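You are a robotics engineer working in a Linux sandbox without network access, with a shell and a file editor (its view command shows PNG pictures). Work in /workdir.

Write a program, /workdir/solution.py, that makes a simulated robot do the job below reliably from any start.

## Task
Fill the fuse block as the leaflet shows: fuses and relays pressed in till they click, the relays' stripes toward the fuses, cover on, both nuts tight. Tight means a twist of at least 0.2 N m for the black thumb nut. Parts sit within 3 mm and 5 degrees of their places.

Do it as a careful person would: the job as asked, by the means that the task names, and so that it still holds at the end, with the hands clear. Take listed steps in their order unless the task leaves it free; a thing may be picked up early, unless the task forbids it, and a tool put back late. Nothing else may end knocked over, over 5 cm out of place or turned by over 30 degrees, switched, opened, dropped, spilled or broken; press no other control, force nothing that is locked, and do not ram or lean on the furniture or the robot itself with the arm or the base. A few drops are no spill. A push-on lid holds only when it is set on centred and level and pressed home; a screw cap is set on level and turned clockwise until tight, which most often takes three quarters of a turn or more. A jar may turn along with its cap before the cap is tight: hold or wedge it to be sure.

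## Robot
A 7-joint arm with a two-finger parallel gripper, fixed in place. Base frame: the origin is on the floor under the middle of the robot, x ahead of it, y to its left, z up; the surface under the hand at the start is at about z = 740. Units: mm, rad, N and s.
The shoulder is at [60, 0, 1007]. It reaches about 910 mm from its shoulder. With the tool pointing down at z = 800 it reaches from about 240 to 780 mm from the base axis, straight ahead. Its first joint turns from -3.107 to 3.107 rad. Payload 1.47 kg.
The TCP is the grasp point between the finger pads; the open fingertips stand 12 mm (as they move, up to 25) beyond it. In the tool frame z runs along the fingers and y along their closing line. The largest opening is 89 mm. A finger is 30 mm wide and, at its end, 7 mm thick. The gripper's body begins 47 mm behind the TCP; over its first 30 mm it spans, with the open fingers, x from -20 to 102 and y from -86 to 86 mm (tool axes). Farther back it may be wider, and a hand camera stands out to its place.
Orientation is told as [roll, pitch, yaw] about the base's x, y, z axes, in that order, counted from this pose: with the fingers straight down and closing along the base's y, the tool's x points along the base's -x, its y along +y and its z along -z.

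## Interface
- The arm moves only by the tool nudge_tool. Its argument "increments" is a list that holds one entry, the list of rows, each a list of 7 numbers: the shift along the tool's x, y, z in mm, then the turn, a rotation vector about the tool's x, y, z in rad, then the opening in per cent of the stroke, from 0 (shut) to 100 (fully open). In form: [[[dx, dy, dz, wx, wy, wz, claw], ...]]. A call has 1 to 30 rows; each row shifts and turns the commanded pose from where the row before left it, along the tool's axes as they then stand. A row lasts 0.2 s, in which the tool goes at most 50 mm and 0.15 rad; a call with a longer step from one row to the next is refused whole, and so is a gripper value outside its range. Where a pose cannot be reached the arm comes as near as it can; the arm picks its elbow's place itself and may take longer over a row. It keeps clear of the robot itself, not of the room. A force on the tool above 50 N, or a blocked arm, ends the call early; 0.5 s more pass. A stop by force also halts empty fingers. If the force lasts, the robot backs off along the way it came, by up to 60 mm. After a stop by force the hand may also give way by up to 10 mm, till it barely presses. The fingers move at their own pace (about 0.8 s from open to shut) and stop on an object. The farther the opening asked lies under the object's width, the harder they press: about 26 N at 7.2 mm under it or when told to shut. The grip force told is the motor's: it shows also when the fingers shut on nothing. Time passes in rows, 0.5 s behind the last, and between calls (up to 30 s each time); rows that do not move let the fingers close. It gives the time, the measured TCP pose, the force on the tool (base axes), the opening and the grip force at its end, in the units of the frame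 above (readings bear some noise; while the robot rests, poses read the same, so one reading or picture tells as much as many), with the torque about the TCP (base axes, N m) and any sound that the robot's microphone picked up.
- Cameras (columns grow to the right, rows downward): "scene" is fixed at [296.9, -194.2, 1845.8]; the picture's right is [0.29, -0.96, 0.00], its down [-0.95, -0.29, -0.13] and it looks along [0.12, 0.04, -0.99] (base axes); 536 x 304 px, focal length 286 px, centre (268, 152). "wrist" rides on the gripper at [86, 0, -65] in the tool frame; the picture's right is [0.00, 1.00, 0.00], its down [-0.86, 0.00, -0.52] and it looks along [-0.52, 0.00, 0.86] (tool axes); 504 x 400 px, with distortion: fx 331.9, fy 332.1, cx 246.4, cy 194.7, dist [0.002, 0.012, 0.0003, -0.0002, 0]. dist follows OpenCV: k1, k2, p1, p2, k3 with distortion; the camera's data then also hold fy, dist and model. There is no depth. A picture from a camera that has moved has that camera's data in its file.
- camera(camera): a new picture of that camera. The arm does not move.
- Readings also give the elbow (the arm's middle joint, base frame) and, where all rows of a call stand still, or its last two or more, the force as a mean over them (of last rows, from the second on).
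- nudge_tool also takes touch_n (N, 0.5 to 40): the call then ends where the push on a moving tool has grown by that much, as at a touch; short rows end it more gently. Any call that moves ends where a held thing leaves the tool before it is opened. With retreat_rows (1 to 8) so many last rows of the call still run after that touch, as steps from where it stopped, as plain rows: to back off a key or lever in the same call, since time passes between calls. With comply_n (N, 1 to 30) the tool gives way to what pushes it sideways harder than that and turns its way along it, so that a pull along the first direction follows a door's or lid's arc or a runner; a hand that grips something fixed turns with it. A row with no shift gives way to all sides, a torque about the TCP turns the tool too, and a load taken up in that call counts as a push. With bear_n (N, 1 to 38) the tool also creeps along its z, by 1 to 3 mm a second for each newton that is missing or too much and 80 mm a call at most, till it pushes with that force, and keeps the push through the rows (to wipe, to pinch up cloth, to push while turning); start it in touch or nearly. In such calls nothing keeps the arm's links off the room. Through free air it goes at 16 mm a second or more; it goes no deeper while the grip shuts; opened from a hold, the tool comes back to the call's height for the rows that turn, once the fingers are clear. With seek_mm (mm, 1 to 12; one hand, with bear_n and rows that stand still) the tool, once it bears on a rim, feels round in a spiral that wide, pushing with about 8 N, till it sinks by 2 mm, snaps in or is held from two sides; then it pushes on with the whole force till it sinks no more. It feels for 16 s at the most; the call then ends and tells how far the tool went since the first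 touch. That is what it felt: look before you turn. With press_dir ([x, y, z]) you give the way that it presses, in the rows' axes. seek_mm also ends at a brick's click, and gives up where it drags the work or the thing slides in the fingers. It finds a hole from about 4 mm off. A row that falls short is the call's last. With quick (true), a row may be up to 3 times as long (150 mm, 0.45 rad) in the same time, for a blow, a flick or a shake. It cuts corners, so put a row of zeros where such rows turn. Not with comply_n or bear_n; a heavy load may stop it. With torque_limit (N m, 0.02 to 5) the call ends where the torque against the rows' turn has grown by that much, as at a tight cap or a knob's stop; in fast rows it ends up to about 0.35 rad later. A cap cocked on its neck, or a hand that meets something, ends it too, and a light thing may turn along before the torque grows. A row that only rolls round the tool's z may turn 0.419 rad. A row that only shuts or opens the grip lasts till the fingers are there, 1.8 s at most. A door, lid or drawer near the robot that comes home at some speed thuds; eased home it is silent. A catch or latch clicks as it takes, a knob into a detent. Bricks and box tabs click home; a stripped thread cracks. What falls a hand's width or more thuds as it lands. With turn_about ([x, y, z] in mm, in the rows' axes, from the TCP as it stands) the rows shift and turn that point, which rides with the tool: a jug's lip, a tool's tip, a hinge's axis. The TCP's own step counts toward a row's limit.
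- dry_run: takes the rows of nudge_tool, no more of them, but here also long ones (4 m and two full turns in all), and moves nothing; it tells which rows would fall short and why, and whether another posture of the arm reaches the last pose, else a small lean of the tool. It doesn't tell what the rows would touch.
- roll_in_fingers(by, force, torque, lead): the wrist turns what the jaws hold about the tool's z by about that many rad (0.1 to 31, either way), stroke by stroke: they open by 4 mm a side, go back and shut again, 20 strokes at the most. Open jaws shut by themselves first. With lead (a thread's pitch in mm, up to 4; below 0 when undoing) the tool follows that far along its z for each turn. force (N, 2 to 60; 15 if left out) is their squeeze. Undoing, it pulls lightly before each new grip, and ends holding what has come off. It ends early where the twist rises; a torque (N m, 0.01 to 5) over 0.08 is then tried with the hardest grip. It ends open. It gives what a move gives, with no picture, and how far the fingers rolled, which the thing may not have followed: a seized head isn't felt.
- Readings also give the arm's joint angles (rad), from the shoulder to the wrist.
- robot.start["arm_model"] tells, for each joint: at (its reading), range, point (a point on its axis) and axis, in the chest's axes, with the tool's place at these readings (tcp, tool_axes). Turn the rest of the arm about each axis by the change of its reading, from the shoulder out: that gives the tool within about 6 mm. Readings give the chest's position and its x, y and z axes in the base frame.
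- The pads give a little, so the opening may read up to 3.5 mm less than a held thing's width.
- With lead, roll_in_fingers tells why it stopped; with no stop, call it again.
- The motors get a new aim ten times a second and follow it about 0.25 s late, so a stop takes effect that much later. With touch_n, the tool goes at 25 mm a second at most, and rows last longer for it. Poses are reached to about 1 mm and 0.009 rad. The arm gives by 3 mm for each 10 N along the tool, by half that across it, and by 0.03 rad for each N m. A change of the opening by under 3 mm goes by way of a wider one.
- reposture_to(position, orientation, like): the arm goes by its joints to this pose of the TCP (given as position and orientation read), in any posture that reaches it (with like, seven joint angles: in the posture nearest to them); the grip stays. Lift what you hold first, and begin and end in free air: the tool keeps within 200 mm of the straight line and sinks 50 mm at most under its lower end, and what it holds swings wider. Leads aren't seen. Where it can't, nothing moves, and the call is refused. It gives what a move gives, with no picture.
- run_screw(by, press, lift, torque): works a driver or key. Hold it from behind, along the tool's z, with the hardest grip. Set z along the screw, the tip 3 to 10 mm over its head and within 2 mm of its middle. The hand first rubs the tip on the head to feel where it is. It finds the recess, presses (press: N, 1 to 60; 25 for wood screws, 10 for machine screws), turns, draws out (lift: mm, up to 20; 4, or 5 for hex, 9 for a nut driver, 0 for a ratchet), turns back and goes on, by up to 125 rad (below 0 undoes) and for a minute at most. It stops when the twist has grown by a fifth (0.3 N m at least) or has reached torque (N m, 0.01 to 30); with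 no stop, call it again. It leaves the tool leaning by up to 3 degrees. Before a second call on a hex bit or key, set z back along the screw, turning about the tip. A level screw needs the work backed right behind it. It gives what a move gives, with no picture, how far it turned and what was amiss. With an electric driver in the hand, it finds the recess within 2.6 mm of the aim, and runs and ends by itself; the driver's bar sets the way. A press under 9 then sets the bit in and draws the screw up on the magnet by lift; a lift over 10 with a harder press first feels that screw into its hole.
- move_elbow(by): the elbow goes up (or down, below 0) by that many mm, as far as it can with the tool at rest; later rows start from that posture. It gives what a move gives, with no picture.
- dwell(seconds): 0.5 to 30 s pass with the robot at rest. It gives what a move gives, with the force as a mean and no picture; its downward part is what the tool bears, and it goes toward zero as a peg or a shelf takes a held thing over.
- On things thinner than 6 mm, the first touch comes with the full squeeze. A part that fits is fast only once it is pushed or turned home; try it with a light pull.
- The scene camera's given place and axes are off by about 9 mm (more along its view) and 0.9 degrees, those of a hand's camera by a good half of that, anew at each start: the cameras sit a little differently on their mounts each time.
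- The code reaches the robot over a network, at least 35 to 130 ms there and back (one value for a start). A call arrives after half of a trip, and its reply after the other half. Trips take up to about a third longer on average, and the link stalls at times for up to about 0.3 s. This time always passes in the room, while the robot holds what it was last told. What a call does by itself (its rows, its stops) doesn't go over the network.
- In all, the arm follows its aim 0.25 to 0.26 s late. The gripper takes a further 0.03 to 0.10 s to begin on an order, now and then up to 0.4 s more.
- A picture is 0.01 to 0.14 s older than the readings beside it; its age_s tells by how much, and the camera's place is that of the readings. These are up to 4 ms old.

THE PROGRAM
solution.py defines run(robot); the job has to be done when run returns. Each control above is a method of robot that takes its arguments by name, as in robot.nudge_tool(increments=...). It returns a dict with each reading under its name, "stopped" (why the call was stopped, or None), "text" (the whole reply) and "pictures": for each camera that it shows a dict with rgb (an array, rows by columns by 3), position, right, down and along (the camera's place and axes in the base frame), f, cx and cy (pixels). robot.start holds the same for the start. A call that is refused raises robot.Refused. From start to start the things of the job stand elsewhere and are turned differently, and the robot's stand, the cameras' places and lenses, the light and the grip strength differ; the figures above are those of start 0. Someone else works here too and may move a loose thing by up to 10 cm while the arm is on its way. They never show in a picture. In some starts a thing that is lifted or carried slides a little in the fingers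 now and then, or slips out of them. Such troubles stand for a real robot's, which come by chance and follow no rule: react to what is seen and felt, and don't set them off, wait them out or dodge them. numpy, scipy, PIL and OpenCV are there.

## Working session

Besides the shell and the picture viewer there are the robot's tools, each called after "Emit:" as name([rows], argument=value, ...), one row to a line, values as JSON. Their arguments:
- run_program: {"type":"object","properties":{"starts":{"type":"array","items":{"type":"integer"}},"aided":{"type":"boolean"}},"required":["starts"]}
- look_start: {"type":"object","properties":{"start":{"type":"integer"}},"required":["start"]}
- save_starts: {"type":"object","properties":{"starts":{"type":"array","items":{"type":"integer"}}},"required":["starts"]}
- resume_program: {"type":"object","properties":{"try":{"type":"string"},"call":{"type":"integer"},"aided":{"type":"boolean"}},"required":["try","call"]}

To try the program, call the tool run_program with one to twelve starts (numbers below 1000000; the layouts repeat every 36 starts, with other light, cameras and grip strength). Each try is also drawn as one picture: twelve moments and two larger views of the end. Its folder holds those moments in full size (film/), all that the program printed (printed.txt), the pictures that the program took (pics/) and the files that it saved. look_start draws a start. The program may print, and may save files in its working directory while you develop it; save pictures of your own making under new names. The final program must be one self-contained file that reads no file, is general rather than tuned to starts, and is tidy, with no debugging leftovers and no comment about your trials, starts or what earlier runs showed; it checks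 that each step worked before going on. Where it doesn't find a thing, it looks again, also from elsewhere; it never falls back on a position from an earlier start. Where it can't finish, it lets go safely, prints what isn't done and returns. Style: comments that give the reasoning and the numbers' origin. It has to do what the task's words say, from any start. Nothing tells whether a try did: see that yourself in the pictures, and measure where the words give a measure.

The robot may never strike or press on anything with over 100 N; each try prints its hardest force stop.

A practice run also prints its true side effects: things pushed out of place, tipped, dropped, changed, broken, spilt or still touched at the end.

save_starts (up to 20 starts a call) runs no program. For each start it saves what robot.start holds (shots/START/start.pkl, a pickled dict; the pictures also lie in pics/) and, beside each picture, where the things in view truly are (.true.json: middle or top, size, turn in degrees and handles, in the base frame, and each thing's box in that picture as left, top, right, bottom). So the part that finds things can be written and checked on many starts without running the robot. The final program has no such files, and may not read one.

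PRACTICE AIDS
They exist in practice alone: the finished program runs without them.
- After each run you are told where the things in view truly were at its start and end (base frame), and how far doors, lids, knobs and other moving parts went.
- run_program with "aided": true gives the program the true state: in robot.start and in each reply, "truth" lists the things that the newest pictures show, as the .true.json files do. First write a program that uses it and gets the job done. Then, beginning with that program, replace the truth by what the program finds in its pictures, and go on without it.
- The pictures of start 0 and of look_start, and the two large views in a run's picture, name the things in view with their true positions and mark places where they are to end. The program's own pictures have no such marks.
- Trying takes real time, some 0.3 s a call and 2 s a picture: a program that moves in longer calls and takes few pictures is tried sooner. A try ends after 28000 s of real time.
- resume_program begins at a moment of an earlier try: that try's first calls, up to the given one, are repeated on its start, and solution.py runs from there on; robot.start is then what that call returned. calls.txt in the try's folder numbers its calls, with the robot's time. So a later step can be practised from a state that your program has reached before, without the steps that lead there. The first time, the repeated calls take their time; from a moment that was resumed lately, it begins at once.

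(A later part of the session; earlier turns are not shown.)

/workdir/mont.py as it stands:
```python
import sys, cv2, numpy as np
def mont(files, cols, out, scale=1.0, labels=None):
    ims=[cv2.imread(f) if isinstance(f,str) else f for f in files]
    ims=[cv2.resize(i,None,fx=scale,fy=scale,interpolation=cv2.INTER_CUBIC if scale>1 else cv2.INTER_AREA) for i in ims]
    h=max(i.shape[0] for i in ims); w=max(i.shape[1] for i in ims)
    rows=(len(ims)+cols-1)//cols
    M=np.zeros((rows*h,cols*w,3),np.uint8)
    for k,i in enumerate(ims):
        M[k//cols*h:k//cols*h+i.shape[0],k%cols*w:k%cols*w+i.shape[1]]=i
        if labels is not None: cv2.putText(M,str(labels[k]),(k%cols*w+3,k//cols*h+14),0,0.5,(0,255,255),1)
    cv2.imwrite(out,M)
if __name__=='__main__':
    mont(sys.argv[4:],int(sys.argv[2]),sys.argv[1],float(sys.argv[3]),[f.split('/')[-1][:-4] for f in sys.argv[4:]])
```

```bash
cd /workdir; python3 -c "
import json,pickle
for s in range(36):
    T={}
    for c in ['scene','wrist']:
        for t in json.load(open(f'shots/{s}/pics/000_{c}.true.json'))['things']:
            T[(t['name'],tuple(t['centre']))]=t
    d=pickle.load(open(f'shots/{s}/start.pkl','rb'))
    print('==',s,d['position'],d['orientation'],len(T), d['pictures']['wrist']['f'],d['pictures']['wrist']['rgb'].shape,d['pictures']['scene']['position'])
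    print('  '+'; '.join(f\"{t['name'].replace(' blade fuse','F').replace(' relay','R').replace('black thumb ','')} {int(t['centre'][0])},{int(t['centre'][1])},{int(t['centre'][2])} y{int(t['yaw'])} t{t['tilt']}\" for t in T.values()))
"
```

```text
== 0 [462.4, 22.0, 1029.9] [0.0, 0.0, -0.002] 16 331.9 (400, 504, 3) [ 296.9 -194.2 1845.8]
  clear cover 622,191,763 y-58 t0; blackR 367,-161,760 y-112 t0; blueR 440,-515,754 y-49 t90; blackR 421,-327,754 y-92 t90; whiteR 374,-296,760 y109 t0; greenF 673,-154,744 y65 t90; yellowF 350,-357,744 y171 t90; redF 717,-352,744 y-82 t90; orangeF 735,-297,744 y24 t90; blueF 471,-268,744 y32 t90; yellowF 673,-454,744 y86 t90; orangeF 496,-172,749 y0 t87; greenF 661,-228,744 y147 t90; nut 402,-81,747 y-126 t0; nut 397,77,747 y-104 t0; leaflet 851,-21,873 y-87 t0
== 1 [376.5, -301.1, 1114.2] [0.0, 0.0, 0.0] 15 331.9 (400, 504, 3) [ 280.   131.3 1821.7]
  clear cover 624,160,763 y-128 t0; blackR 647,-583,760 y-108 t0; blueR 431,-170,760 y-55 t0; blackR 479,-386,760 y-107 t0; whiteR 399,-432,760 y176 t0; greenF 712,-364,744 y122 t90; yellowF 527,-229,744 y89 t90; redF 576,-316,749 y93 t90; orangeF 480,-294,744 y166 t90; blueF 374,-493,744 y-173 t90; yellowF 639,-318,749 y90 t89; orangeF 513,-510,744 y-60 t90; greenF 534,-639,744 y-130 t90; nut 514,-55,747 y156 t0; nut 709,-181,747 y-147 t0
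== 2 [158.2, 485.4, 1086.6] [0.0, 0.0, 0.0] 15 331.9 (400, 504, 3) [ 366.1  183.3 1882.7]
  clear cover 359,661,763 y-50 t0; blackR 516,153,760 y110 t0; blueR 861,353,760 y-1 t0; blackR 622,78,760 y11 t0; whiteR 627,481,760 y101 t0; greenF 494,258,744 y109 t90; yellowF 660,360,751 y135 t99; redF 565,278,749 y-158 t91; orangeF 653,223,762 y134 t0; blueF 445,131,744 y139 t90; yellowF 771,349,744 y-67 t90; orangeF 567,239,744 y-146 t90; greenF 613,152,744 y152 t90; nut 428,335,747 y-17 t0; nut 241,626,747 y-122 t0
== 3 [435.9, 308.3, 1048.1] [0.0, 0.0, 0.0] 15 331.9 (400, 504, 3) [ 167.7   -4.7 1903.1]
  clear cover 548,383,763 y-57 t0; blackR 444,-19,760 y137 t0; blueR 708,-333,760 y55 t0; blackR 322,-185,760 y139 t0; whiteR 427,-183,760 y159 t0; greenF 381,-251,744 y-73 t90; yellowF 583,-119,749 y-90 t87; redF 462,-341,744 y64 t90; orangeF 451,-248,744 y19 t90; blueF 645,-397,744 y163 t90; yellowF 496,-395,744 y79 t90; orangeF 664,-192,744 y-120 t90; greenF 341,-77,744 y-180 t90; nut 659,-36,747 y-37 t0; nut 442,136,747 y75 t0
== 4 [395.9, -129.2, 1049.2] [0.0, -0.002, 0.0] 15 331.9 (400, 504, 3) [ 117.5  309.3 2179.4]
  clear cover 644,351,763 y167 t0; blackR 468,-396,760 y38 t0; blueR 602,-496,760 y-86 t0; blackR 496,-95,760 y-19 t0; whiteR 417,-101,760 y107 t0; greenF 711,-347,744 y-10 t90; yellowF 740,-82,744 y-62 t90; redF 500,-446,744 y0 t90; orangeF 595,-445,744 y1 t90; blueF 384,-160,744 y-15 t90; yellowF 738,-282,744 y-15 t90; orangeF 813,-410,744 y-25 t90; greenF 478,15,744 y116 t90; nut 522,111,747 y-91 t0; nut 715,123,747 y76 t0
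== 5 [485.0, -122.0, 1075.7] [0.0, 0.0, 0.0] 15 331.9 (400, 504, 3) [ 267.7 -392.6 1812.1]
  clear cover 407,176,763 y3 t0; blackR 485,-111,760 y-117 t0; blueR 523,-382,760 y1 t0; blackR 719,-199,760 y-67 t0; whiteR 769,-355,760 y-20 t0; greenF 557,-192,753 y0 t124; yellowF 385,-176,744 y87 t90; redF 424,-259,744 y-134 t90; orangeF 686,-210,747 y128 t99; blueF 600,-518,744 y-56 t90; yellowF 717,-41,744 y-162 t90; orangeF 723,-498,744 y-17 t90; greenF 743,-145,744 y-85 t90; nut 431,-131,747 y-5 t0; nut 457,49,747 y-41 t0
== 6 [278.3, -238.8, 1068.7] [0.002, -0.002, 0.0] 15 331.9 (400, 504, 3) [ 267.1 -115.4 1868.3]
  clear cover 648,323,763 y-109 t0; blackR 457,-93,760 y-177 t0; blueR 459,-215,760 y141 t0; blackR 691,-64,760 y-29 t0; whiteR 741,-262,760 y-50 t0; greenF 692,-186,744 y34 t90; yellowF 507,-458,744 y-125 t90; redF 506,-393,744 y121 t90; orangeF 430,14,744 y56 t90; blueF 393,-202,744 y7 t90; yellowF 728,-379,744 y-165 t90; orangeF 472,65,744 y97 t90; greenF 676,71,744 y34 t90; nut 420,152,747 y146 t0; nut 424,306,747 y153 t0
== 7 [390.3, -36.7, 1118.8] [0.0, 0.0, 0.0] 14 331.9 (400, 504, 3) [ 169.8 -389.1 1795.6]
  clear cover 676,-251,763 y45 t0; blackR 167,-602,760 y-48 t0; blueR 510,-601,760 y2 t0; blackR 403,-305,760 y27 t0; whiteR 589,-546,760 y68 t0; greenF 420,-664,744 y-44 t90; yellowF 213,-456,744 y-147 t90; redF 382,-710,744 y-71 t90; blueF 415,-580,748 y45 t68; yellowF 470,-636,744 y47 t90; orangeF 243,-558,744 y108 t90; greenF 123,-655,744 y121 t90; nut 399,-187,747 y108 t0; nut 504,-262,747 y-50 t0
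== 8 [412.7, -338.7, 1053.6] [0.0, 0.0, 0.0] 15 331.9 (400, 504, 3) [ 281.   -22.8 1839. ]
  clear cover 648,235,763 y90 t0; blackR 434,-433,760 y139 t0; blueR 361,-171,760 y-23 t0; blackR 446,-129,760 y-132 t0; whiteR 665,-412,754 y-109 t90; greenF 305,-110,744 y-8 t90; yellowF 608,-214,749 y90 t82; redF 602,-485,744 y40 t90; orangeF 470,-375,744 y-90 t90; blueF 717,-382,744 y-63 t90; yellowF 425,-227,744 y111 t90; orangeF 680,-112,744 y-34 t90; greenF 420,-494,744 y-153 t90; nut 397,-1,747 y-71 t0; nut 525,118,747 y-20 t0
== 9 [242.7, -271.5, 1066.3] [0.0, 0.0, 0.0] 15 331.9 (400, 504, 3) [ 268.   127.6 1800.8]
  clear cover 587,175,763 y177 t0; blackR 522,-95,760 y144 t0; blueR 512,-501,760 y94 t0; blackR 490,-310,754 y-138 t90; whiteR 735,-216,754 y73 t90; greenF 386,-391,744 y-73 t90; yellowF 510,-193,744 y37 t90; redF 562,-527,744 y174 t90; orangeF 404,-325,744 y-163 t90; blueF 448,-188,744 y137 t90; yellowF 694,-282,744 y-118 t90; orangeF 707,-354,744 y-153 t90; greenF 644,-506,744 y-167 t90; nut 463,-125,747 y32 t0; nut 605,293,747 y-99 t0
== 10 [255.7, 260.0, 1059.1] [0.0, 0.0, 0.0] 15 331.9 (400, 504, 3) [ 246.9  459.5 1834.7]
  clear cover 591,514,763 y-83 t0; blackR 678,24,760 y-41 t0; blueR 387,-122,760 y-99 t0; blackR 467,23,760 y-155 t0; whiteR 438,149,760 y-115 t0; greenF 701,99,744 y-159 t90; yellowF 761,-56,744 y144 t90; redF 573,-175,744 y129 t90; orangeF 649,109,748 y172 t89; blueF 409,-18,744 y171 t90; yellowF 682,175,744 y-65 t90; orangeF 689,-190,744 y-15 t90; greenF 439,-88,744 y-89 t90; nut 414,226,747 y168 t0; nut 351,413,747 y110 t0
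== 11 [325.9, 152.0, 1122.0] [0.0, 0.0, 0.0] 15 331.9 (400, 504, 3) [ 267.5  106.9 1844.3]
  clear cover 691,345,763 y-159 t0; blackR 722,-81,760 y103 t0; blueR 567,-165,760 y110 t0; blackR 687,-456,754 y36 t90; whiteR 712,-358,754 y-82 t90; greenF 618,-485,744 y178 t90; yellowF 496,-152,744 y149 t90; redF 426,-309,744 y17 t90; orangeF 558,-453,744 y16 t90; blueF 712,-259,744 y-133 t90; yellowF 743,-163,744 y-148 t90; orangeF 372,-108,744 y123 t90; greenF 480,-41,744 y59 t90; nut 756,28,747 y-103 t0; nut 610,186,747 y-57 t0
== 12 [165.2, -349.2, 1116.2] [0.0, 0.0, 0.0] 15 331.9 (400, 504, 3) [ 199.7  -88.6 1841.6]
  clear cover 589,192,763 y-93 t0; blackR 645,-206,760 y-131 t0; blueR 698,-289,760 y-160 t0; blackR 669,-515,760 y-150 t0; whiteR 633,-398,760 y134 t0; greenF 422,-50,744 y110 t90; yellowF 610,-525,744 y19 t90; redF 424,-303,744 y158 t90; orangeF 346,-241,744 y-177 t90; blueF 578,-217,749 y91 t91; yellowF 696,-132,744 y-4 t90; orangeF 367,-167,744 y156 t90; greenF 452,-215,744 y-78 t90; nut 428,66,747 y-149 t0; nut 369,4,747 y120 t0
== 13 [385.1, 256.9, 1055.0] [0.0, 0.0, 0.0] 15 331.9 (400, 504, 3) [ 266.7  -11.6 1893.4]
  clear cover 661,362,763 y109 t0; blackR 423,-357,760 y-155 t0; blueR 336,-164,760 y-41 t0; blackR 481,-406,754 y148 t90; whiteR 396,86,760 y-22 t0; greenF 295,-5,744 y7 t90; yellowF 395,-182,744 y109 t90; redF 438,-244,744 y-87 t90; orangeF 426,-100,744 y157 t90; blueF 732,-73,744 y-94 t90; yellowF 500,-51,750 y0 t91; orangeF 733,-357,744 y108 t90; greenF 720,39,744 y144 t90; nut 386,183,747 y62 t0; nut 349,296,747 y58 t0
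== 14 [109.9, -407.8, 1104.1] [0.0, 0.0, 0.0] 15 331.9 (400, 504, 3) [ 304.8 -219.3 1877.4]
  clear cover 535,55,763 y125 t0; blackR 450,-440,760 y15 t0; blueR 371,-276,760 y143 t0; blackR 337,-486,760 y-86 t0; whiteR 689,-183,754 y167 t90; greenF 409,-570,744 y-104 t90; yellowF 441,-351,744 y-23 t90; redF 506,-415,749 y80 t68; orangeF 605,-670,744 y173 t90; blueF 693,-476,744 y-95 t90; yellowF 670,-320,744 y-65 t90; orangeF 491,-271,747 y25 t98; greenF 349,-413,744 y157 t90; nut 335,-185,747 y6 t0; nut 380,-187,747 y-88 t0
== 15 [286.9, 306.6, 1015.8] [0.0, 0.0, 0.0] 15 331.9 (400, 504, 3) [ 212.6  110.2 1871.1]
  clear cover 596,513,763 y72 t0; blackR 627,-21,758 y-36 t76; blueR 569,-288,760 y-64 t0; blackR 369,-176,760 y33 t0; whiteR 443,62,760 y9 t0; greenF 434,-15,744 y-14 t90; yellowF 380,146,744 y177 t90; redF 413,-326,744 y-10 t90; orangeF 691,-20,744 y-78 t90; blueF 752,-86,744 y78 t90; yellowF 437,-205,744 y65 t90; orangeF 468,-64,744 y-34 t90; greenF 497,91,750 y0 t95; nut 490,351,747 y-67 t0; nut 670,78,747 y128 t0
== 16 [255.5, -247.8, 1052.2] [0.0, 0.0, 0.0] 15 331.9 (400, 504, 3) [ 254.9  519.6 1627.2]
  clear cover 469,224,763 y54 t0; blackR 638,-266,760 y-29 t0; blueR 763,-464,760 y-46 t0; blackR 668,-128,760 y166 t0; whiteR 456,-64,760 y172 t0; greenF 418,22,744 y-3 t90; yellowF 618,53,744 y68 t90; redF 465,-177,744 y-66 t90; orangeF 406,-290,744 y22 t90; blueF 532,-260,751 y90 t103; yellowF 675,-331,744 y1 t90; orangeF 683,-395,744 y171 t90; greenF 418,-497,744 y83 t90; nut 645,82,747 y138 t0; nut 688,18,747 y-75 t0
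== 17 [409.8, 342.4, 1044.1] [0.0, 0.0, 0.0] 15 331.9 (400, 504, 3) [ 260.8 -173.9 1815.3]
  clear cover 721,479,763 y-144 t0; blackR 441,113,760 y-119 t0; blueR 617,-326,760 y-88 t0; blackR 363,20,760 y51 t0; whiteR 469,-222,760 y74 t0; greenF 670,-144,744 y-28 t90; yellowF 694,110,744 y111 t90; redF 498,29,749 y0 t89; orangeF 706,-25,744 y-3 t90; blueF 720,-242,744 y52 t90; yellowF 436,182,744 y11 t90; orangeF 427,-145,744 y-162 t90; greenF 635,-25,744 y30 t90; nut 555,403,747 y171 t0; nut 406,400,747 y30 t0
== 18 [376.4, 280.5, 1064.6] [0.0, 0.0, 0.0] 15 331.9 (400, 504, 3) [  37.4 -521.6 1393.7]
  clear cover 548,437,763 y-103 t0; blackR 498,126,760 y45 t0; blueR 671,20,760 y-112 t0; blackR 663,122,760 y-4 t0; whiteR 374,171,760 y151 t0; greenF 743,-127,744 y93 t90; yellowF 676,236,744 y-37 t90; redF 443,201,744 y50 t90; orangeF 454,40,744 y23 t90; blueF 526,-279,744 y-55 t90; yellowF 450,-17,744 y163 t90; orangeF 666,-122,744 y142 t90; greenF 759,-220,744 y-116 t90; nut 429,370,747 y-77 t0; nut 382,98,747 y148 t0
== 19 [448.5, -112.7, 1036.9] [0.0, 0.0, 0.0] 15 331.9 (400, 504, 3) [ 110.2  506.4 2064.9]
  clear cover 370,422,763 y86 t0; blackR 505,-138,754 y-169 t90; blueR 729,-84,760 y30 t0; blackR 388,138,760 y-167 t0; whiteR 752,237,760 y0 t0; greenF 504,30,744 y172 t90; yellowF 729,125,744 y96 t90; redF 479,228,744 y59 t90; orangeF 612,-153,744 y46 t90; blueF 406,-40,744 y-145 t90; yellowF 747,6,744 y-153 t90; orangeF 691,-58,744 y21 t90; greenF 498,330,744 y-34 t90; nut 600,483,747 y131 t0; nut 482,453,747 y-1 t0
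== 20 [472.8, -16.1, 1103.8] [0.0, 0.0, 0.0] 15 331.9 (400, 504, 3) [  18.  1146.9 1844. ]
  clear cover 499,589,763 y118 t0; blackR 651,124,760 y-66 t0; blueR 359,190,760 y-139 t0; blackR 413,138,760 y-169 t0; whiteR 419,229,760 y141 t0; greenF 664,232,744 y176 t90; yellowF 395,288,744 y-79 t90; redF 556,-175,744 y-71 t90; orangeF 382,-82,744 y116 t90; blueF 717,-191,744 y-94 t90; yellowF 758,-96,744 y39 t90; orangeF 425,-155,744 y-126 t90; greenF 452,112,744 y40 t90; nut 666,305,747 y-147 t0; nut 464,348,747 y-38 t0
== 21 [411.2, -260.1, 1065.5] [0.0, 0.0, 0.0] 15 331.9 (400, 504, 3) [ 268.2  325.1 1877.3]
  clear cover 648,378,763 y96 t0; blackR 703,-337,760 y19 t0; blueR 681,-125,760 y-72 t0; blackR 459,-1,760 y86 t0; whiteR 379,-12,760 y138 t0; greenF 671,-195,744 y-39 t90; yellowF 664,-20,744 y-149 t90; redF 378,-287,744 y-123 t90; orangeF 630,-117,748 y90 t75; blueF 350,-202,744 y-124 t90; yellowF 654,-261,744 y-83 t90; orangeF 416,-165,744 y-77 t90; greenF 398,144,744 y138 t90; nut 316,40,747 y-52 t0; nut 342,240,747 y2 t0
== 22 [354.3, 200.5, 1106.3] [0.0, 0.0, 0.0] 15 331.9 (400, 504, 3) [ 264.6   12.9 1838.6]
  clear cover 529,355,763 y-108 t0; blackR 443,-44,760 y-132 t0; blueR 431,-217,754 y164 t90; blackR 513,-432,760 y168 t0; whiteR 670,-264,760 y-173 t0; greenF 502,-379,744 y-106 t90; yellowF 808,-232,744 y124 t90; redF 364,-195,744 y67 t90; orangeF 501,7,750 y0 t89; blueF 396,-258,744 y-84 t90; yellowF 392,-106,744 y-95 t90; orangeF 430,31,744 y10 t90; greenF 626,-110,751 y90 t78; nut 374,-37,747 y-31 t0; nut 676,47,747 y-90 t0
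== 23 [400.9, -231.4, 1083.3] [0.0, 0.0, 0.0] 15 331.9 (400, 504, 3) [ 119.8  397.4 2175.3]
  clear cover 625,400,763 y-63 t0; blackR 672,-77,760 y-157 t0; blueR 683,-152,760 y17 t0; blackR 740,-278,760 y63 t0; whiteR 648,-411,760 y-88 t0; greenF 653,-240,744 y22 t90; yellowF 405,113,744 y178 t90; redF 367,-321,744 y-3 t90; orangeF 445,-91,744 y8 t90; blueF 442,-241,744 y-84 t90; yellowF 681,35,744 y43 t90; orangeF 379,-1,744 y178 t90; greenF 293,-322,744 y48 t90; nut 432,280,747 y17 t0; nut 682,141,747 y123 t0
== 24 [375.9, 379.6, 1083.0] [0.0, 0.0, 0.0] 15 331.9 (400, 504, 3) [ 308.5  131.1 1852. ]
  clear cover 550,480,763 y15 t0; blackR 682,-262,760 y176 t0; blueR 433,-100,754 y10 t90; blackR 673,-88,754 y-89 t90; whiteR 447,12,760 y84 t0; greenF 438,93,744 y-92 t90; yellowF 513,356,744 y-77 t90; redF 711,-141,744 y115 t90; orangeF 711,-79,744 y-165 t90; blueF 623,-312,744 y-40 t90; yellowF 376,43,744 y13 t90; orangeF 626,-25,744 y-141 t90; greenF 345,-263,744 y-65 t90; nut 687,203,747 y-58 t0; nut 423,142,747 y76 t0
== 25 [379.7, 35.2, 1087.1] [0.0, 0.0, 0.0] 15 331.9 (400, 504, 3) [  95.6  330.  2186.7]
  clear cover 705,365,763 y73 t0; blackR 666,-228,760 y69 t0; blueR 667,-3,760 y-171 t0; blackR 380,-309,760 y171 t0; whiteR 667,-131,760 y-98 t0; greenF 387,105,744 y-39 t90; yellowF 464,60,744 y-133 t90; redF 444,-172,744 y3 t90; orangeF 381,-40,744 y-74 t90; blueF 403,-246,744 y144 t90; yellowF 367,-186,744 y-163 t90; orangeF 449,-116,744 y31 t90; greenF 723,-338,744 y-1 t90; nut 637,195,747 y-11 t0; nut 334,316,747 y-159 t0
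== 26 [411.7, 48.9, 1038.3] [0.0, 0.0, 0.0] 15 331.9 (400, 504, 3) [ 170.7 -282.3 2210.6]
  clear cover 716,264,763 y-126 t0; blackR 771,-84,760 y66 t0; blueR 680,-579,760 y173 t0; blackR 505,-362,760 y82 t0; whiteR 786,-142,760 y-34 t0; greenF 529,-445,744 y-174 t90; yellowF 436,-136,744 y-130 t90; redF 527,-188,744 y-82 t90; orangeF 789,-231,744 y53 t90; blueF 573,-123,744 y-66 t90; yellowF 615,-250,752 y119 t90; orangeF 560,-456,747 y-65 t90; greenF 493,-255,744 y-168 t90; nut 566,30,747 y45 t0; nut 509,-124,747 y-46 t0
== 27 [407.3, 23.3, 1063.8] [0.0, 0.0, 0.0] 15 331.9 (400, 504, 3) [ 115.6 -141.6 2206.1]
  clear cover 583,411,763 y97 t0; blackR 325,-208,760 y-82 t0; blueR 438,-140,760 y-19 t0; blackR 697,2,760 y75 t0; whiteR 458,140,760 y-103 t0; greenF 686,-184,744 y72 t90; yellowF 430,-345,744 y-118 t90; redF 450,10,744 y22 t90; orangeF 709,-323,744 y-52 t90; blueF 681,-116,744 y19 t90; yellowF 693,-256,744 y-138 t90; orangeF 622,-384,744 y-45 t90; greenF 558,-444,744 y151 t90; nut 661,61,747 y131 t0; nut 408,252,747 y-25 t0
== 28 [347.7, 405.4, 1116.5] [0.0, 0.0, 0.0] 15 331.9 (400, 504, 3) [ 265.8   62.6 1839.2]
  clear cover 560,531,763 y-19 t0; blackR 354,-42,760 y174 t0; blueR 680,183,760 y-116 t0; blackR 679,-177,760 y-122 t0; whiteR 607,-182,760 y-125 t0; greenF 378,244,744 y165 t90; yellowF 434,109,744 y-176 t90; redF 643,24,744 y-50 t90; orangeF 617,100,752 y85 t90; blueF 462,-63,744 y-165 t90; yellowF 407,-126,744 y-107 t90; orangeF 358,49,744 y53 t90; greenF 397,152,744 y93 t90; nut 483,210,747 y-44 t0; nut 403,324,747 y-166 t0
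== 29 [393.7, 358.4, 1044.1] [0.0, 0.0, 0.0] 15 331.9 (400, 504, 3) [ 152.9  -52.1 1847.9]
  clear cover 654,404,763 y-89 t0; blackR 483,-350,760 y-68 t0; blueR 713,-61,760 y85 t0; blackR 510,8,760 y-43 t0; whiteR 550,-339,760 y-119 t0; greenF 437,115,744 y132 t90; yellowF 749,-135,744 y-47 t90; redF 791,-293,744 y63 t90; orangeF 494,89,744 y36 t90; blueF 409,-115,744 y24 t90; yellowF 768,-221,744 y48 t90; orangeF 537,89,744 y-9 t90; greenF 442,-46,744 y67 t90; nut 464,197,747 y-30 t0; nut 445,260,747 y-67 t0
== 30 [416.4, -201.7, 1020.5] [0.0, 0.0, 0.0] 15 331.9 (400, 504, 3) [  67.   -89.6 2153.5]
  clear cover 574,97,763 y164 t0; blackR 728,-525,760 y124 t0; blueR 586,-367,762 y90 t32; blackR 687,-459,760 y-151 t0; whiteR 701,-307,760 y2 t0; greenF 426,-269,744 y177 t90; yellowF 541,-650,744 y-111 t90; redF 338,-473,744 y130 t90; orangeF 411,-413,744 y15 t90; blueF 318,-430,744 y-145 t90; yellowF 687,-254,744 y37 t90; orangeF 447,-593,744 y168 t90; greenF 460,-354,744 y-176 t90; nut 483,-28,747 y82 t0; nut 363,91,747 y51 t0
== 31 [389.7, 41.1, 1082.3] [0.0, 0.0, 0.0] 15 331.9 (400, 504, 3) [   6.1  251.1 2219.2]
  clear cover 529,495,763 y92 t0; blackR 676,159,760 y-138 t0; blueR 713,-292,760 y-49 t0; blackR 379,-80,760 y-168 t0; whiteR 614,-18,760 y79 t0; greenF 464,45,744 y63 t90; yellowF 479,130,744 y-131 t90; redF 693,-50,744 y125 t90; orangeF 411,113,744 y170 t90; blueF 728,-170,744 y-75 t90; yellowF 361,-19,744 y26 t90; orangeF 369,-137,744 y-152 t90; greenF 440,-25,744 y-167 t90; nut 468,286,747 y-26 t0; nut 552,320,747 y4 t0
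== 32 [343.9, 117.5, 1122.5] [0.0, 0.0, 0.0] 15 331.9 (400, 504, 3) [ 124.1 -140.1 1874.2]
  clear cover 626,318,763 y16 t0; blackR 369,-301,760 y166 t0; blueR 572,-513,760 y127 t0; blackR 469,-501,760 y-130 t0; whiteR 363,-157,760 y168 t0; greenF 379,-81,744 y-61 t90; yellowF 652,-215,744 y-114 t90; redF 739,-432,744 y-10 t90; orangeF 633,-379,744 y75 t90; blueF 352,-386,744 y147 t90; yellowF 461,-162,744 y-86 t90; orangeF 655,-501,744 y16 t90; greenF 386,-241,744 y-95 t90; nut 413,-1,747 y-115 t0; nut 415,187,747 y-121 t0
== 33 [415.4, 297.6, 1104.2] [0.0, 0.0, 0.0] 15 331.9 (400, 504, 3) [ 291.4  -46.8 1856.9]
  clear cover 642,371,763 y72 t0; blackR 417,-371,760 y-135 t0; blueR 457,-86,760 y74 t0; blackR 637,-286,760 y50 t0; whiteR 481,-363,760 y14 t0; greenF 476,62,744 y65 t90; yellowF 698,-12,744 y-131 t90; redF 362,-211,744 y-57 t90; orangeF 435,-432,744 y115 t90; blueF 698,-250,744 y104 t90; yellowF 690,124,744 y136 t90; orangeF 678,-72,744 y82 t90; greenF 582,-368,744 y-124 t90; nut 441,-29,747 y-164 t0; nut 468,183,747 y-122 t0
== 34 [266.3, 254.8, 1020.7] [0.0, 0.0, 0.0] 15 331.9 (400, 504, 3) [ 112.7    7.4 1810.4]
  clear cover 584,463,763 y-140 t0; blackR 436,80,760 y126 t0; blueR 725,27,760 y27 t0; blackR 572,52,768 y-178 t0; whiteR 743,77,760 y-5 t0; greenF 481,225,744 y-65 t90; yellowF 365,-36,744 y11 t90; redF 549,-254,744 y-98 t90; orangeF 519,-15,744 y-39 t90; blueF 656,-269,744 y-101 t90; yellowF 638,-221,744 y-135 t90; orangeF 742,-102,744 y-144 t90; greenF 463,-4,744 y122 t90; nut 742,170,747 y-160 t0; nut 494,137,747 y17 t0
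== 35 [409.8, -214.7, 1065.4] [0.0, 0.0, 0.0] 15 331.9 (400, 504, 3) [ 278.1  -35.8 1826.5]
  clear cover 648,174,763 y-95 t0; blackR 684,-35,760 y-41 t0; blueR 710,-524,760 y75 t0; blackR 585,-548,760 y-104 t0; whiteR 656,-360,754 y-138 t90; greenF 697,-94,744 y-75 t90; yellowF 453,-141,744 y-75 t90; redF 665,-256,744 y-159 t90; orangeF 512,-242,753 y1 t90; blueF 696,-329,744 y160 t90; yellowF 788,-419,744 y-164 t90; orangeF 394,-316,744 y15 t90; greenF 309,-352,744 y-70 t90; nut 409,254,747 y-95 t0; nut 497,111,747 y39 t0
```

```bash
cd /workdir; python3 -c "
from mont import *
mont([f'shots/{i}/pics/000_scene.png' for i in range(12,36)],4,'tmp/a.png',0.95,range(12,36))
"
```

```text
(no output)
```

View /workdir/tmp/a.png

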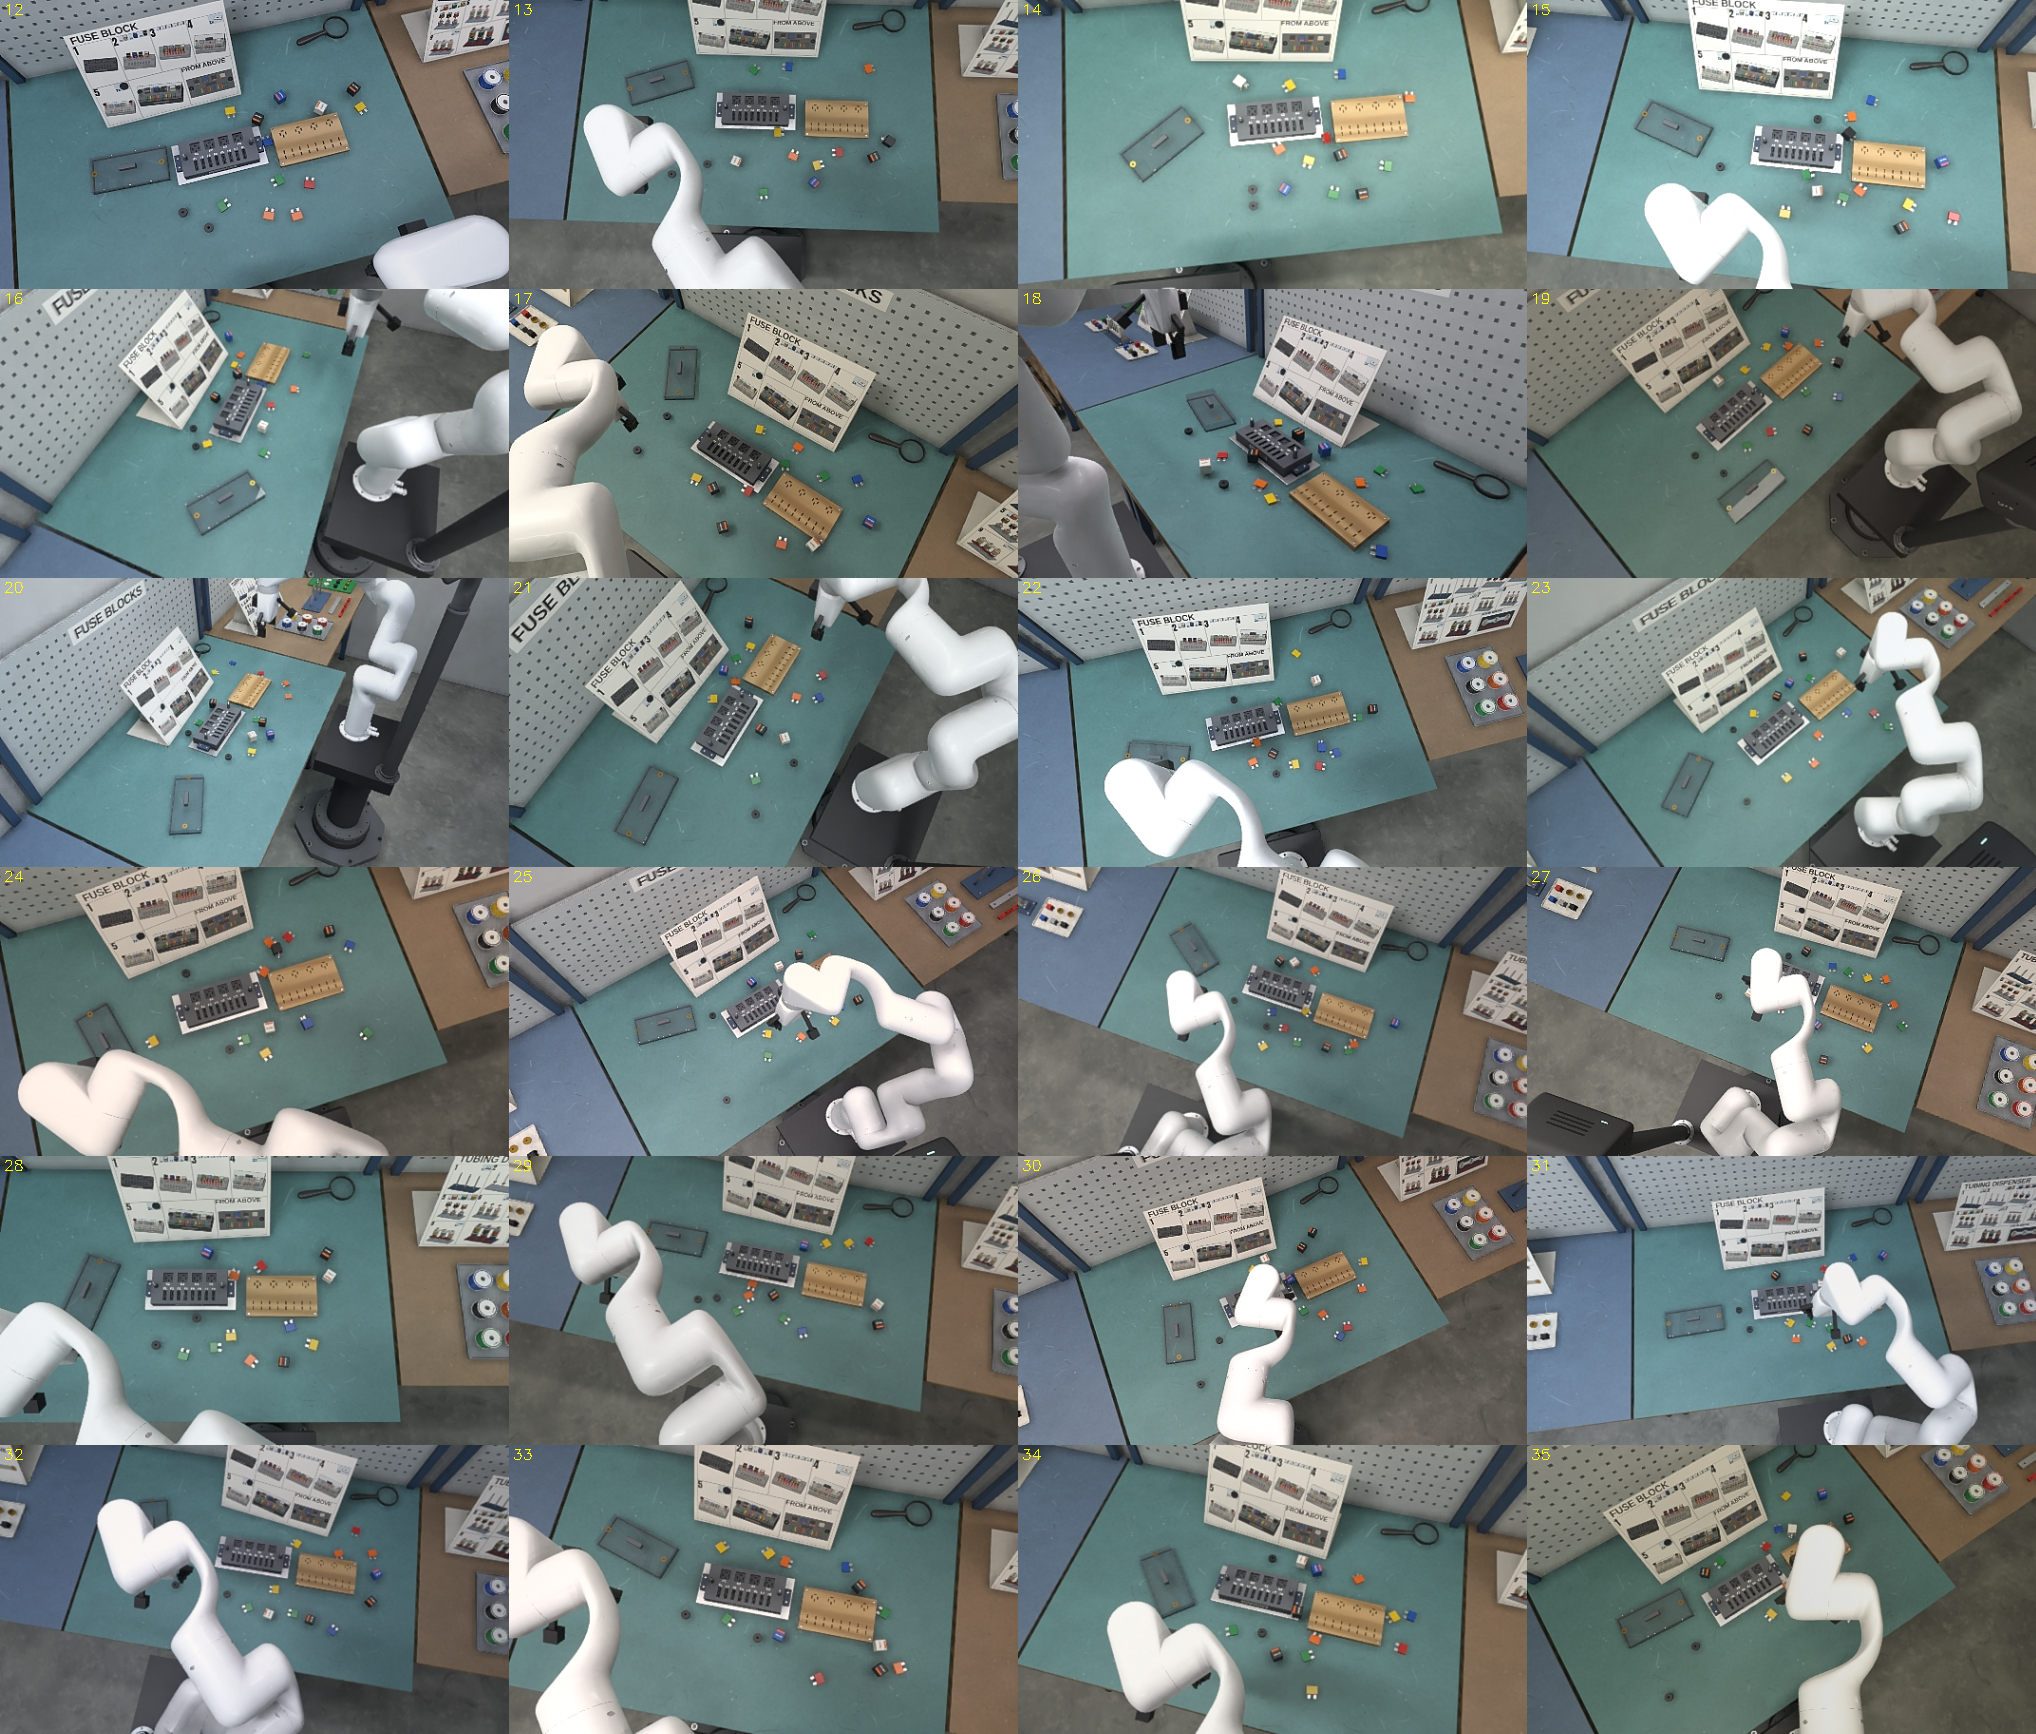

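```bash
cd /workdir; cat > lib0.py <<'E'
import numpy as np, cv2, pickle, time
from scipy.spatial.transform import Rotation as Rot
R0=np.diag([-1.,1,-1])
def rot(v): return Rot.from_rotvec(np.asarray(v,float)).as_matrix()
def rotz(a): return rot([0,0,a])
def rv(R): return Rot.from_matrix(R).as_rotvec()
def R_of(o): return Rot.from_euler('xyz',o).as_matrix()@R0
def o_of(R): return Rot.from_matrix(R@R0.T).as_euler('xyz')
def down(yaw,pitch=0,roll=0): return rotz(yaw)@rot([0,pitch,0])@rot([roll,0,0])@R0
class Arm:
    def __init__(s,robot):
        s.r=robot; s.take(robot.start); s.claw=100; s.log=[]
    def take(s,d):
        s.d=d; s.p=np.array(d['position'],float); s.R=R_of(d['orientation']); return d
    def rows(s,p0,R0_,p1,R1,step=45,turn=0.14,claw=None):
        w=rv(R0_.T@R1); n=int(max(1,np.ceil(np.linalg.norm(p1-p0)/step),np.ceil(np.linalg.norm(w)/turn)))
        out=[]
        for i in range(n):
            Ri=R0_@rot(w*i/n)
            out.append([*map(float,Ri.T@(p1-p0)/n),*map(float,w/n),float(s.claw if claw is None else claw)])
        return out
    def go(s,p,R=None,step=45,turn=0.14,claw=None,**kw):
        if claw is not None: s.claw=claw
        rows=s.rows(s.p,s.R,np.array(p,float),s.R if R is None else R,step,turn)
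        for i in range(0,len(rows),30):
            d=s.take(s.r.nudge_tool(increments=[rows[i:i+30]],**kw))
            if d['stopped']: break
        return d
    def pic(s,name=None,cam='wrist'):
        d=s.r.camera(camera=cam); P=d['pictures'][cam]
        s.log.append((name,s.p.copy(),s.R.copy(),P,d.get('truth')))
        return P
    def save(s): pickle.dump(s.log,open('log.pkl','wb'))
E
cat lib0.py > solution.py; cat >> solution.py <<'E'
def run(robot):
    a=Arm(robot)
    print(robot.start.get('truth'))
    def look(target,dist,R):
        along=R@np.array([-.52,0,.86]); along/=np.linalg.norm(along)
        p=np.array(target)-dist*along-R@np.array([86,0,-65.])
        d=a.go(p,R); print('cmd',p.round(1),o_of(R).round(3)); print(d['text']); print(d.keys(), d['pictures'].keys() if 'pictures' in d else None)
        a.pic()
    look([800,-21,890],400,down(0,-0.6))
    for y in (90,-20,-130):
        look([800,y,930],220,down(0,-0.6))
    for y in (-130,-20,90):
        look([770,y,820],220,down(0,-0.5))
    a.go([500,-100,1000],down(0))
    look([570,-100,780],260,down(0,0.54))
    look([570,-100,780],260,down(0,0))
    look([570,-40,780],160,down(0,0))
    look([570,-140,780],160,down(0,0))
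    look([570,-140,780],160,down(0,0.54))
    look([570,-370,750],220,down(0,0.54))
    look([570,-370,750],220,down(0,0))
    look([420,-327,750],170,down(0,0))
    look([374,-296,750],170,down(0,0))
    look([440,-515,750],170,down(0,0))
    a.go([500,-100,1000],down(0))
    look([622,191,770],260,down(0,0))
    look([622,191,770],260,down(0,0.54))
    look([397,77,750],140,down(0,0))
    a.save()
E
```

```text
(no output)
```

Emit:
run_program(starts=[0], aided=true)

```text
start 0: the program ran to its end; ended at 41 s after 42 calls; force stops 0; side effects: none; picture: runs/004_start0/film.png
truly, at the start (base frame, mm): clear cover middle [622.0, 191.0, 763.0], turned -58.0 degrees; black relay middle [367.0, -161.0, 760.0], turned -112.0 degrees; blue relay middle [440.0, -515.0, 754.0], turned -49.0 degrees; black relay middle [421.0, -327.0, 754.0], turned -92.0 degrees; white relay middle [374.0, -296.0, 760.0], turned 109.0 degrees; green blade fuse middle [673.0, -154.0, 744.0], turned 65.0 degrees; yellow blade fuse middle [350.0, -357.0, 744.0], turned 171.0 degrees; red blade fuse middle [717.0, -352.0, 744.0], turned -82.0 degrees; orange blade fuse middle [735.0, -297.0, 744.0], turned 24.0 degrees; blue blade fuse middle [471.0, -268.0, 744.0], turned 32.0 degrees; yellow blade fuse middle [673.0, -454.0, 744.0], turned 86.0 degrees; orange blade fuse middle [496.0, -172.0, 749.0], turned 0.0 degrees; green blade fuse middle [661.0, -228.0, 744.0], turned 147.0 degrees; black thumb nut middle [402.0, -81.0, 747.0], turned -126.0 degrees; black thumb nut middle [397.0, 77.0, 747.0], turned -104.0 degrees; leaflet middle [851.0, -21.0, 873.0], turned -87.0 degrees
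truly, at the end (base frame, mm): clear cover middle [622.0, 191.0, 763.0], turned -58.0 degrees; black relay middle [367.0, -161.0, 760.0], turned -112.0 degrees; blue relay middle [440.0, -515.0, 754.0], turned -49.0 degrees; black relay middle [421.0, -327.0, 754.0], turned -92.0 degrees; white relay middle [374.0, -296.0, 760.0], turned 109.0 degrees; green blade fuse middle [673.0, -154.0, 744.0], turned 65.0 degrees; yellow blade fuse middle [350.0, -357.0, 744.0], turned 171.0 degrees; red blade fuse middle [717.0, -352.0, 744.0], turned -82.0 degrees; orange blade fuse middle [735.0, -297.0, 744.0], turned 24.0 degrees; blue blade fuse middle [471.0, -268.0, 744.0], turned 32.0 degrees; yellow blade fuse middle [673.0, -454.0, 744.0], turned 86.0 degrees; orange blade fuse middle [496.0, -172.0, 749.0], turned 0.0 degrees; green blade fuse middle [661.0, -228.0, 744.0], turned 147.0 degrees; black thumb nut middle [397.0, 77.0, 747.0], turned -104.0 degrees; leaflet middle [851.0, -21.0, 873.0], turned -87.0 degrees
ch, approached as far as the arm can', "joints allow a turn about the tool's z of", 'chest position', 'chest axes', 'truth', 'pictures']) dict_keys([])
cmd [573.5 191.  927.5] [0. 0. 0.]
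t: 36.1
position: [568.3, 191.2, 926.8]
orientation: [-0.003, 0.0, 0.002]
wrist_force: [0.8, 0.7, -0.2]
moment: [-0.01, 0.01, -0.02]
finger_gap: 88.9
finger_force: 0.1
joint angles: [2.45, -1.237, -1.408, 1.709, -1.218, 1.679, -2.079]
elbow: [305.1, -135.8, 1110.7]
joints allow a turn about the tool's z of: [5.585, -0.873]
chest position: [0.1, 0.1, 1007.0]
chest axes: [[1.0, 0.0002, 0.0], [-0.0002, 1.0, -0.0001], [0.0, 0.0001, 1.0]]
dict_keys(['stopped', 'text', 't', 'position', 'orientation', 'wrist_force', 'moment', 'finger_gap', 'finger_force', 'joint angles', 'elbow', "joints allow a turn about the tool's z of", 'chest position', 'chest axes', 'truth', 'pictures']) dict_keys([])
cmd [661.3 191.  930. ] [0.   0.54 0.  ]
t: 38.2
position: [632.4, 191.1, 930.8]
orientation: [0.004, 0.367, 0.002]
wrist_force: [0.1, -0.5, -0.5]
moment: [0.02, 0.03, 0.0]
finger_gap: 88.9
finger_force: 0.1
joint angles: [3.077, -1.258, -1.649, 0.607, -1.105, 2.084, -2.506]
elbow: [343.6, 31.4, 1092.4]
out of reach, approached as far as the arm can: row 3 (row 3: joint 1 at its end (1 is at the shoulder); short by 8.0 mm and 0.035 rad)
joints allow a turn about the tool's z of: [5.585, -0.524]
chest position: [0.1, -0.0, 1007.0]
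chest axes: [[1.0, 0.0, 0.0], [0.0, 1.0, 0.0], [0.0, 0.0, 1.0]]
dict_keys(['stopped', 'text', 't', 'position', 'orientation', 'wrist_force', 'moment', 'finger_gap', 'finger_force', 'joint angles', 'elbow', 'out of reach, approached as far as the arm can', "joints allow a turn about the tool's z of", 'chest position', 'chest axes', 'truth', 'pictures']) dict_keys([])
cmd [410.6  77.  804.8] [0. 0. 0.]
t: 41.1
position: [411.7, 75.8, 804.7]
orientation: [-0.005, -0.002, -0.004]
wrist_force: [1.0, 0.4, 0.3]
moment: [0.02, 0.02, 0.01]
finger_gap: 88.9
finger_force: 0.0
joint angles: [1.772, -1.424, -1.456, 2.512, -1.396, 1.524, -1.993]
elbow: [166.9, -274.5, 1055.5]
joints allow a turn about the tool's z of: [5.76, -1.047]
chest position: [0.1, -0.0, 1007.0]
chest axes: [[1.0, 0.0, 0.0], [0.0, 1.0, 0.0], [0.0, 0.0, 1.0]]
dict_keys(['stopped', 'text', 't', 'position', 'orientation', 'wrist_force', 'moment', 'finger_gap', 'finger_force', 'joint angles', 'elbow', "joints allow a turn about the tool's z of", 'chest position', 'chest axes', 'truth', 'pictures']) dict_keys([])
```

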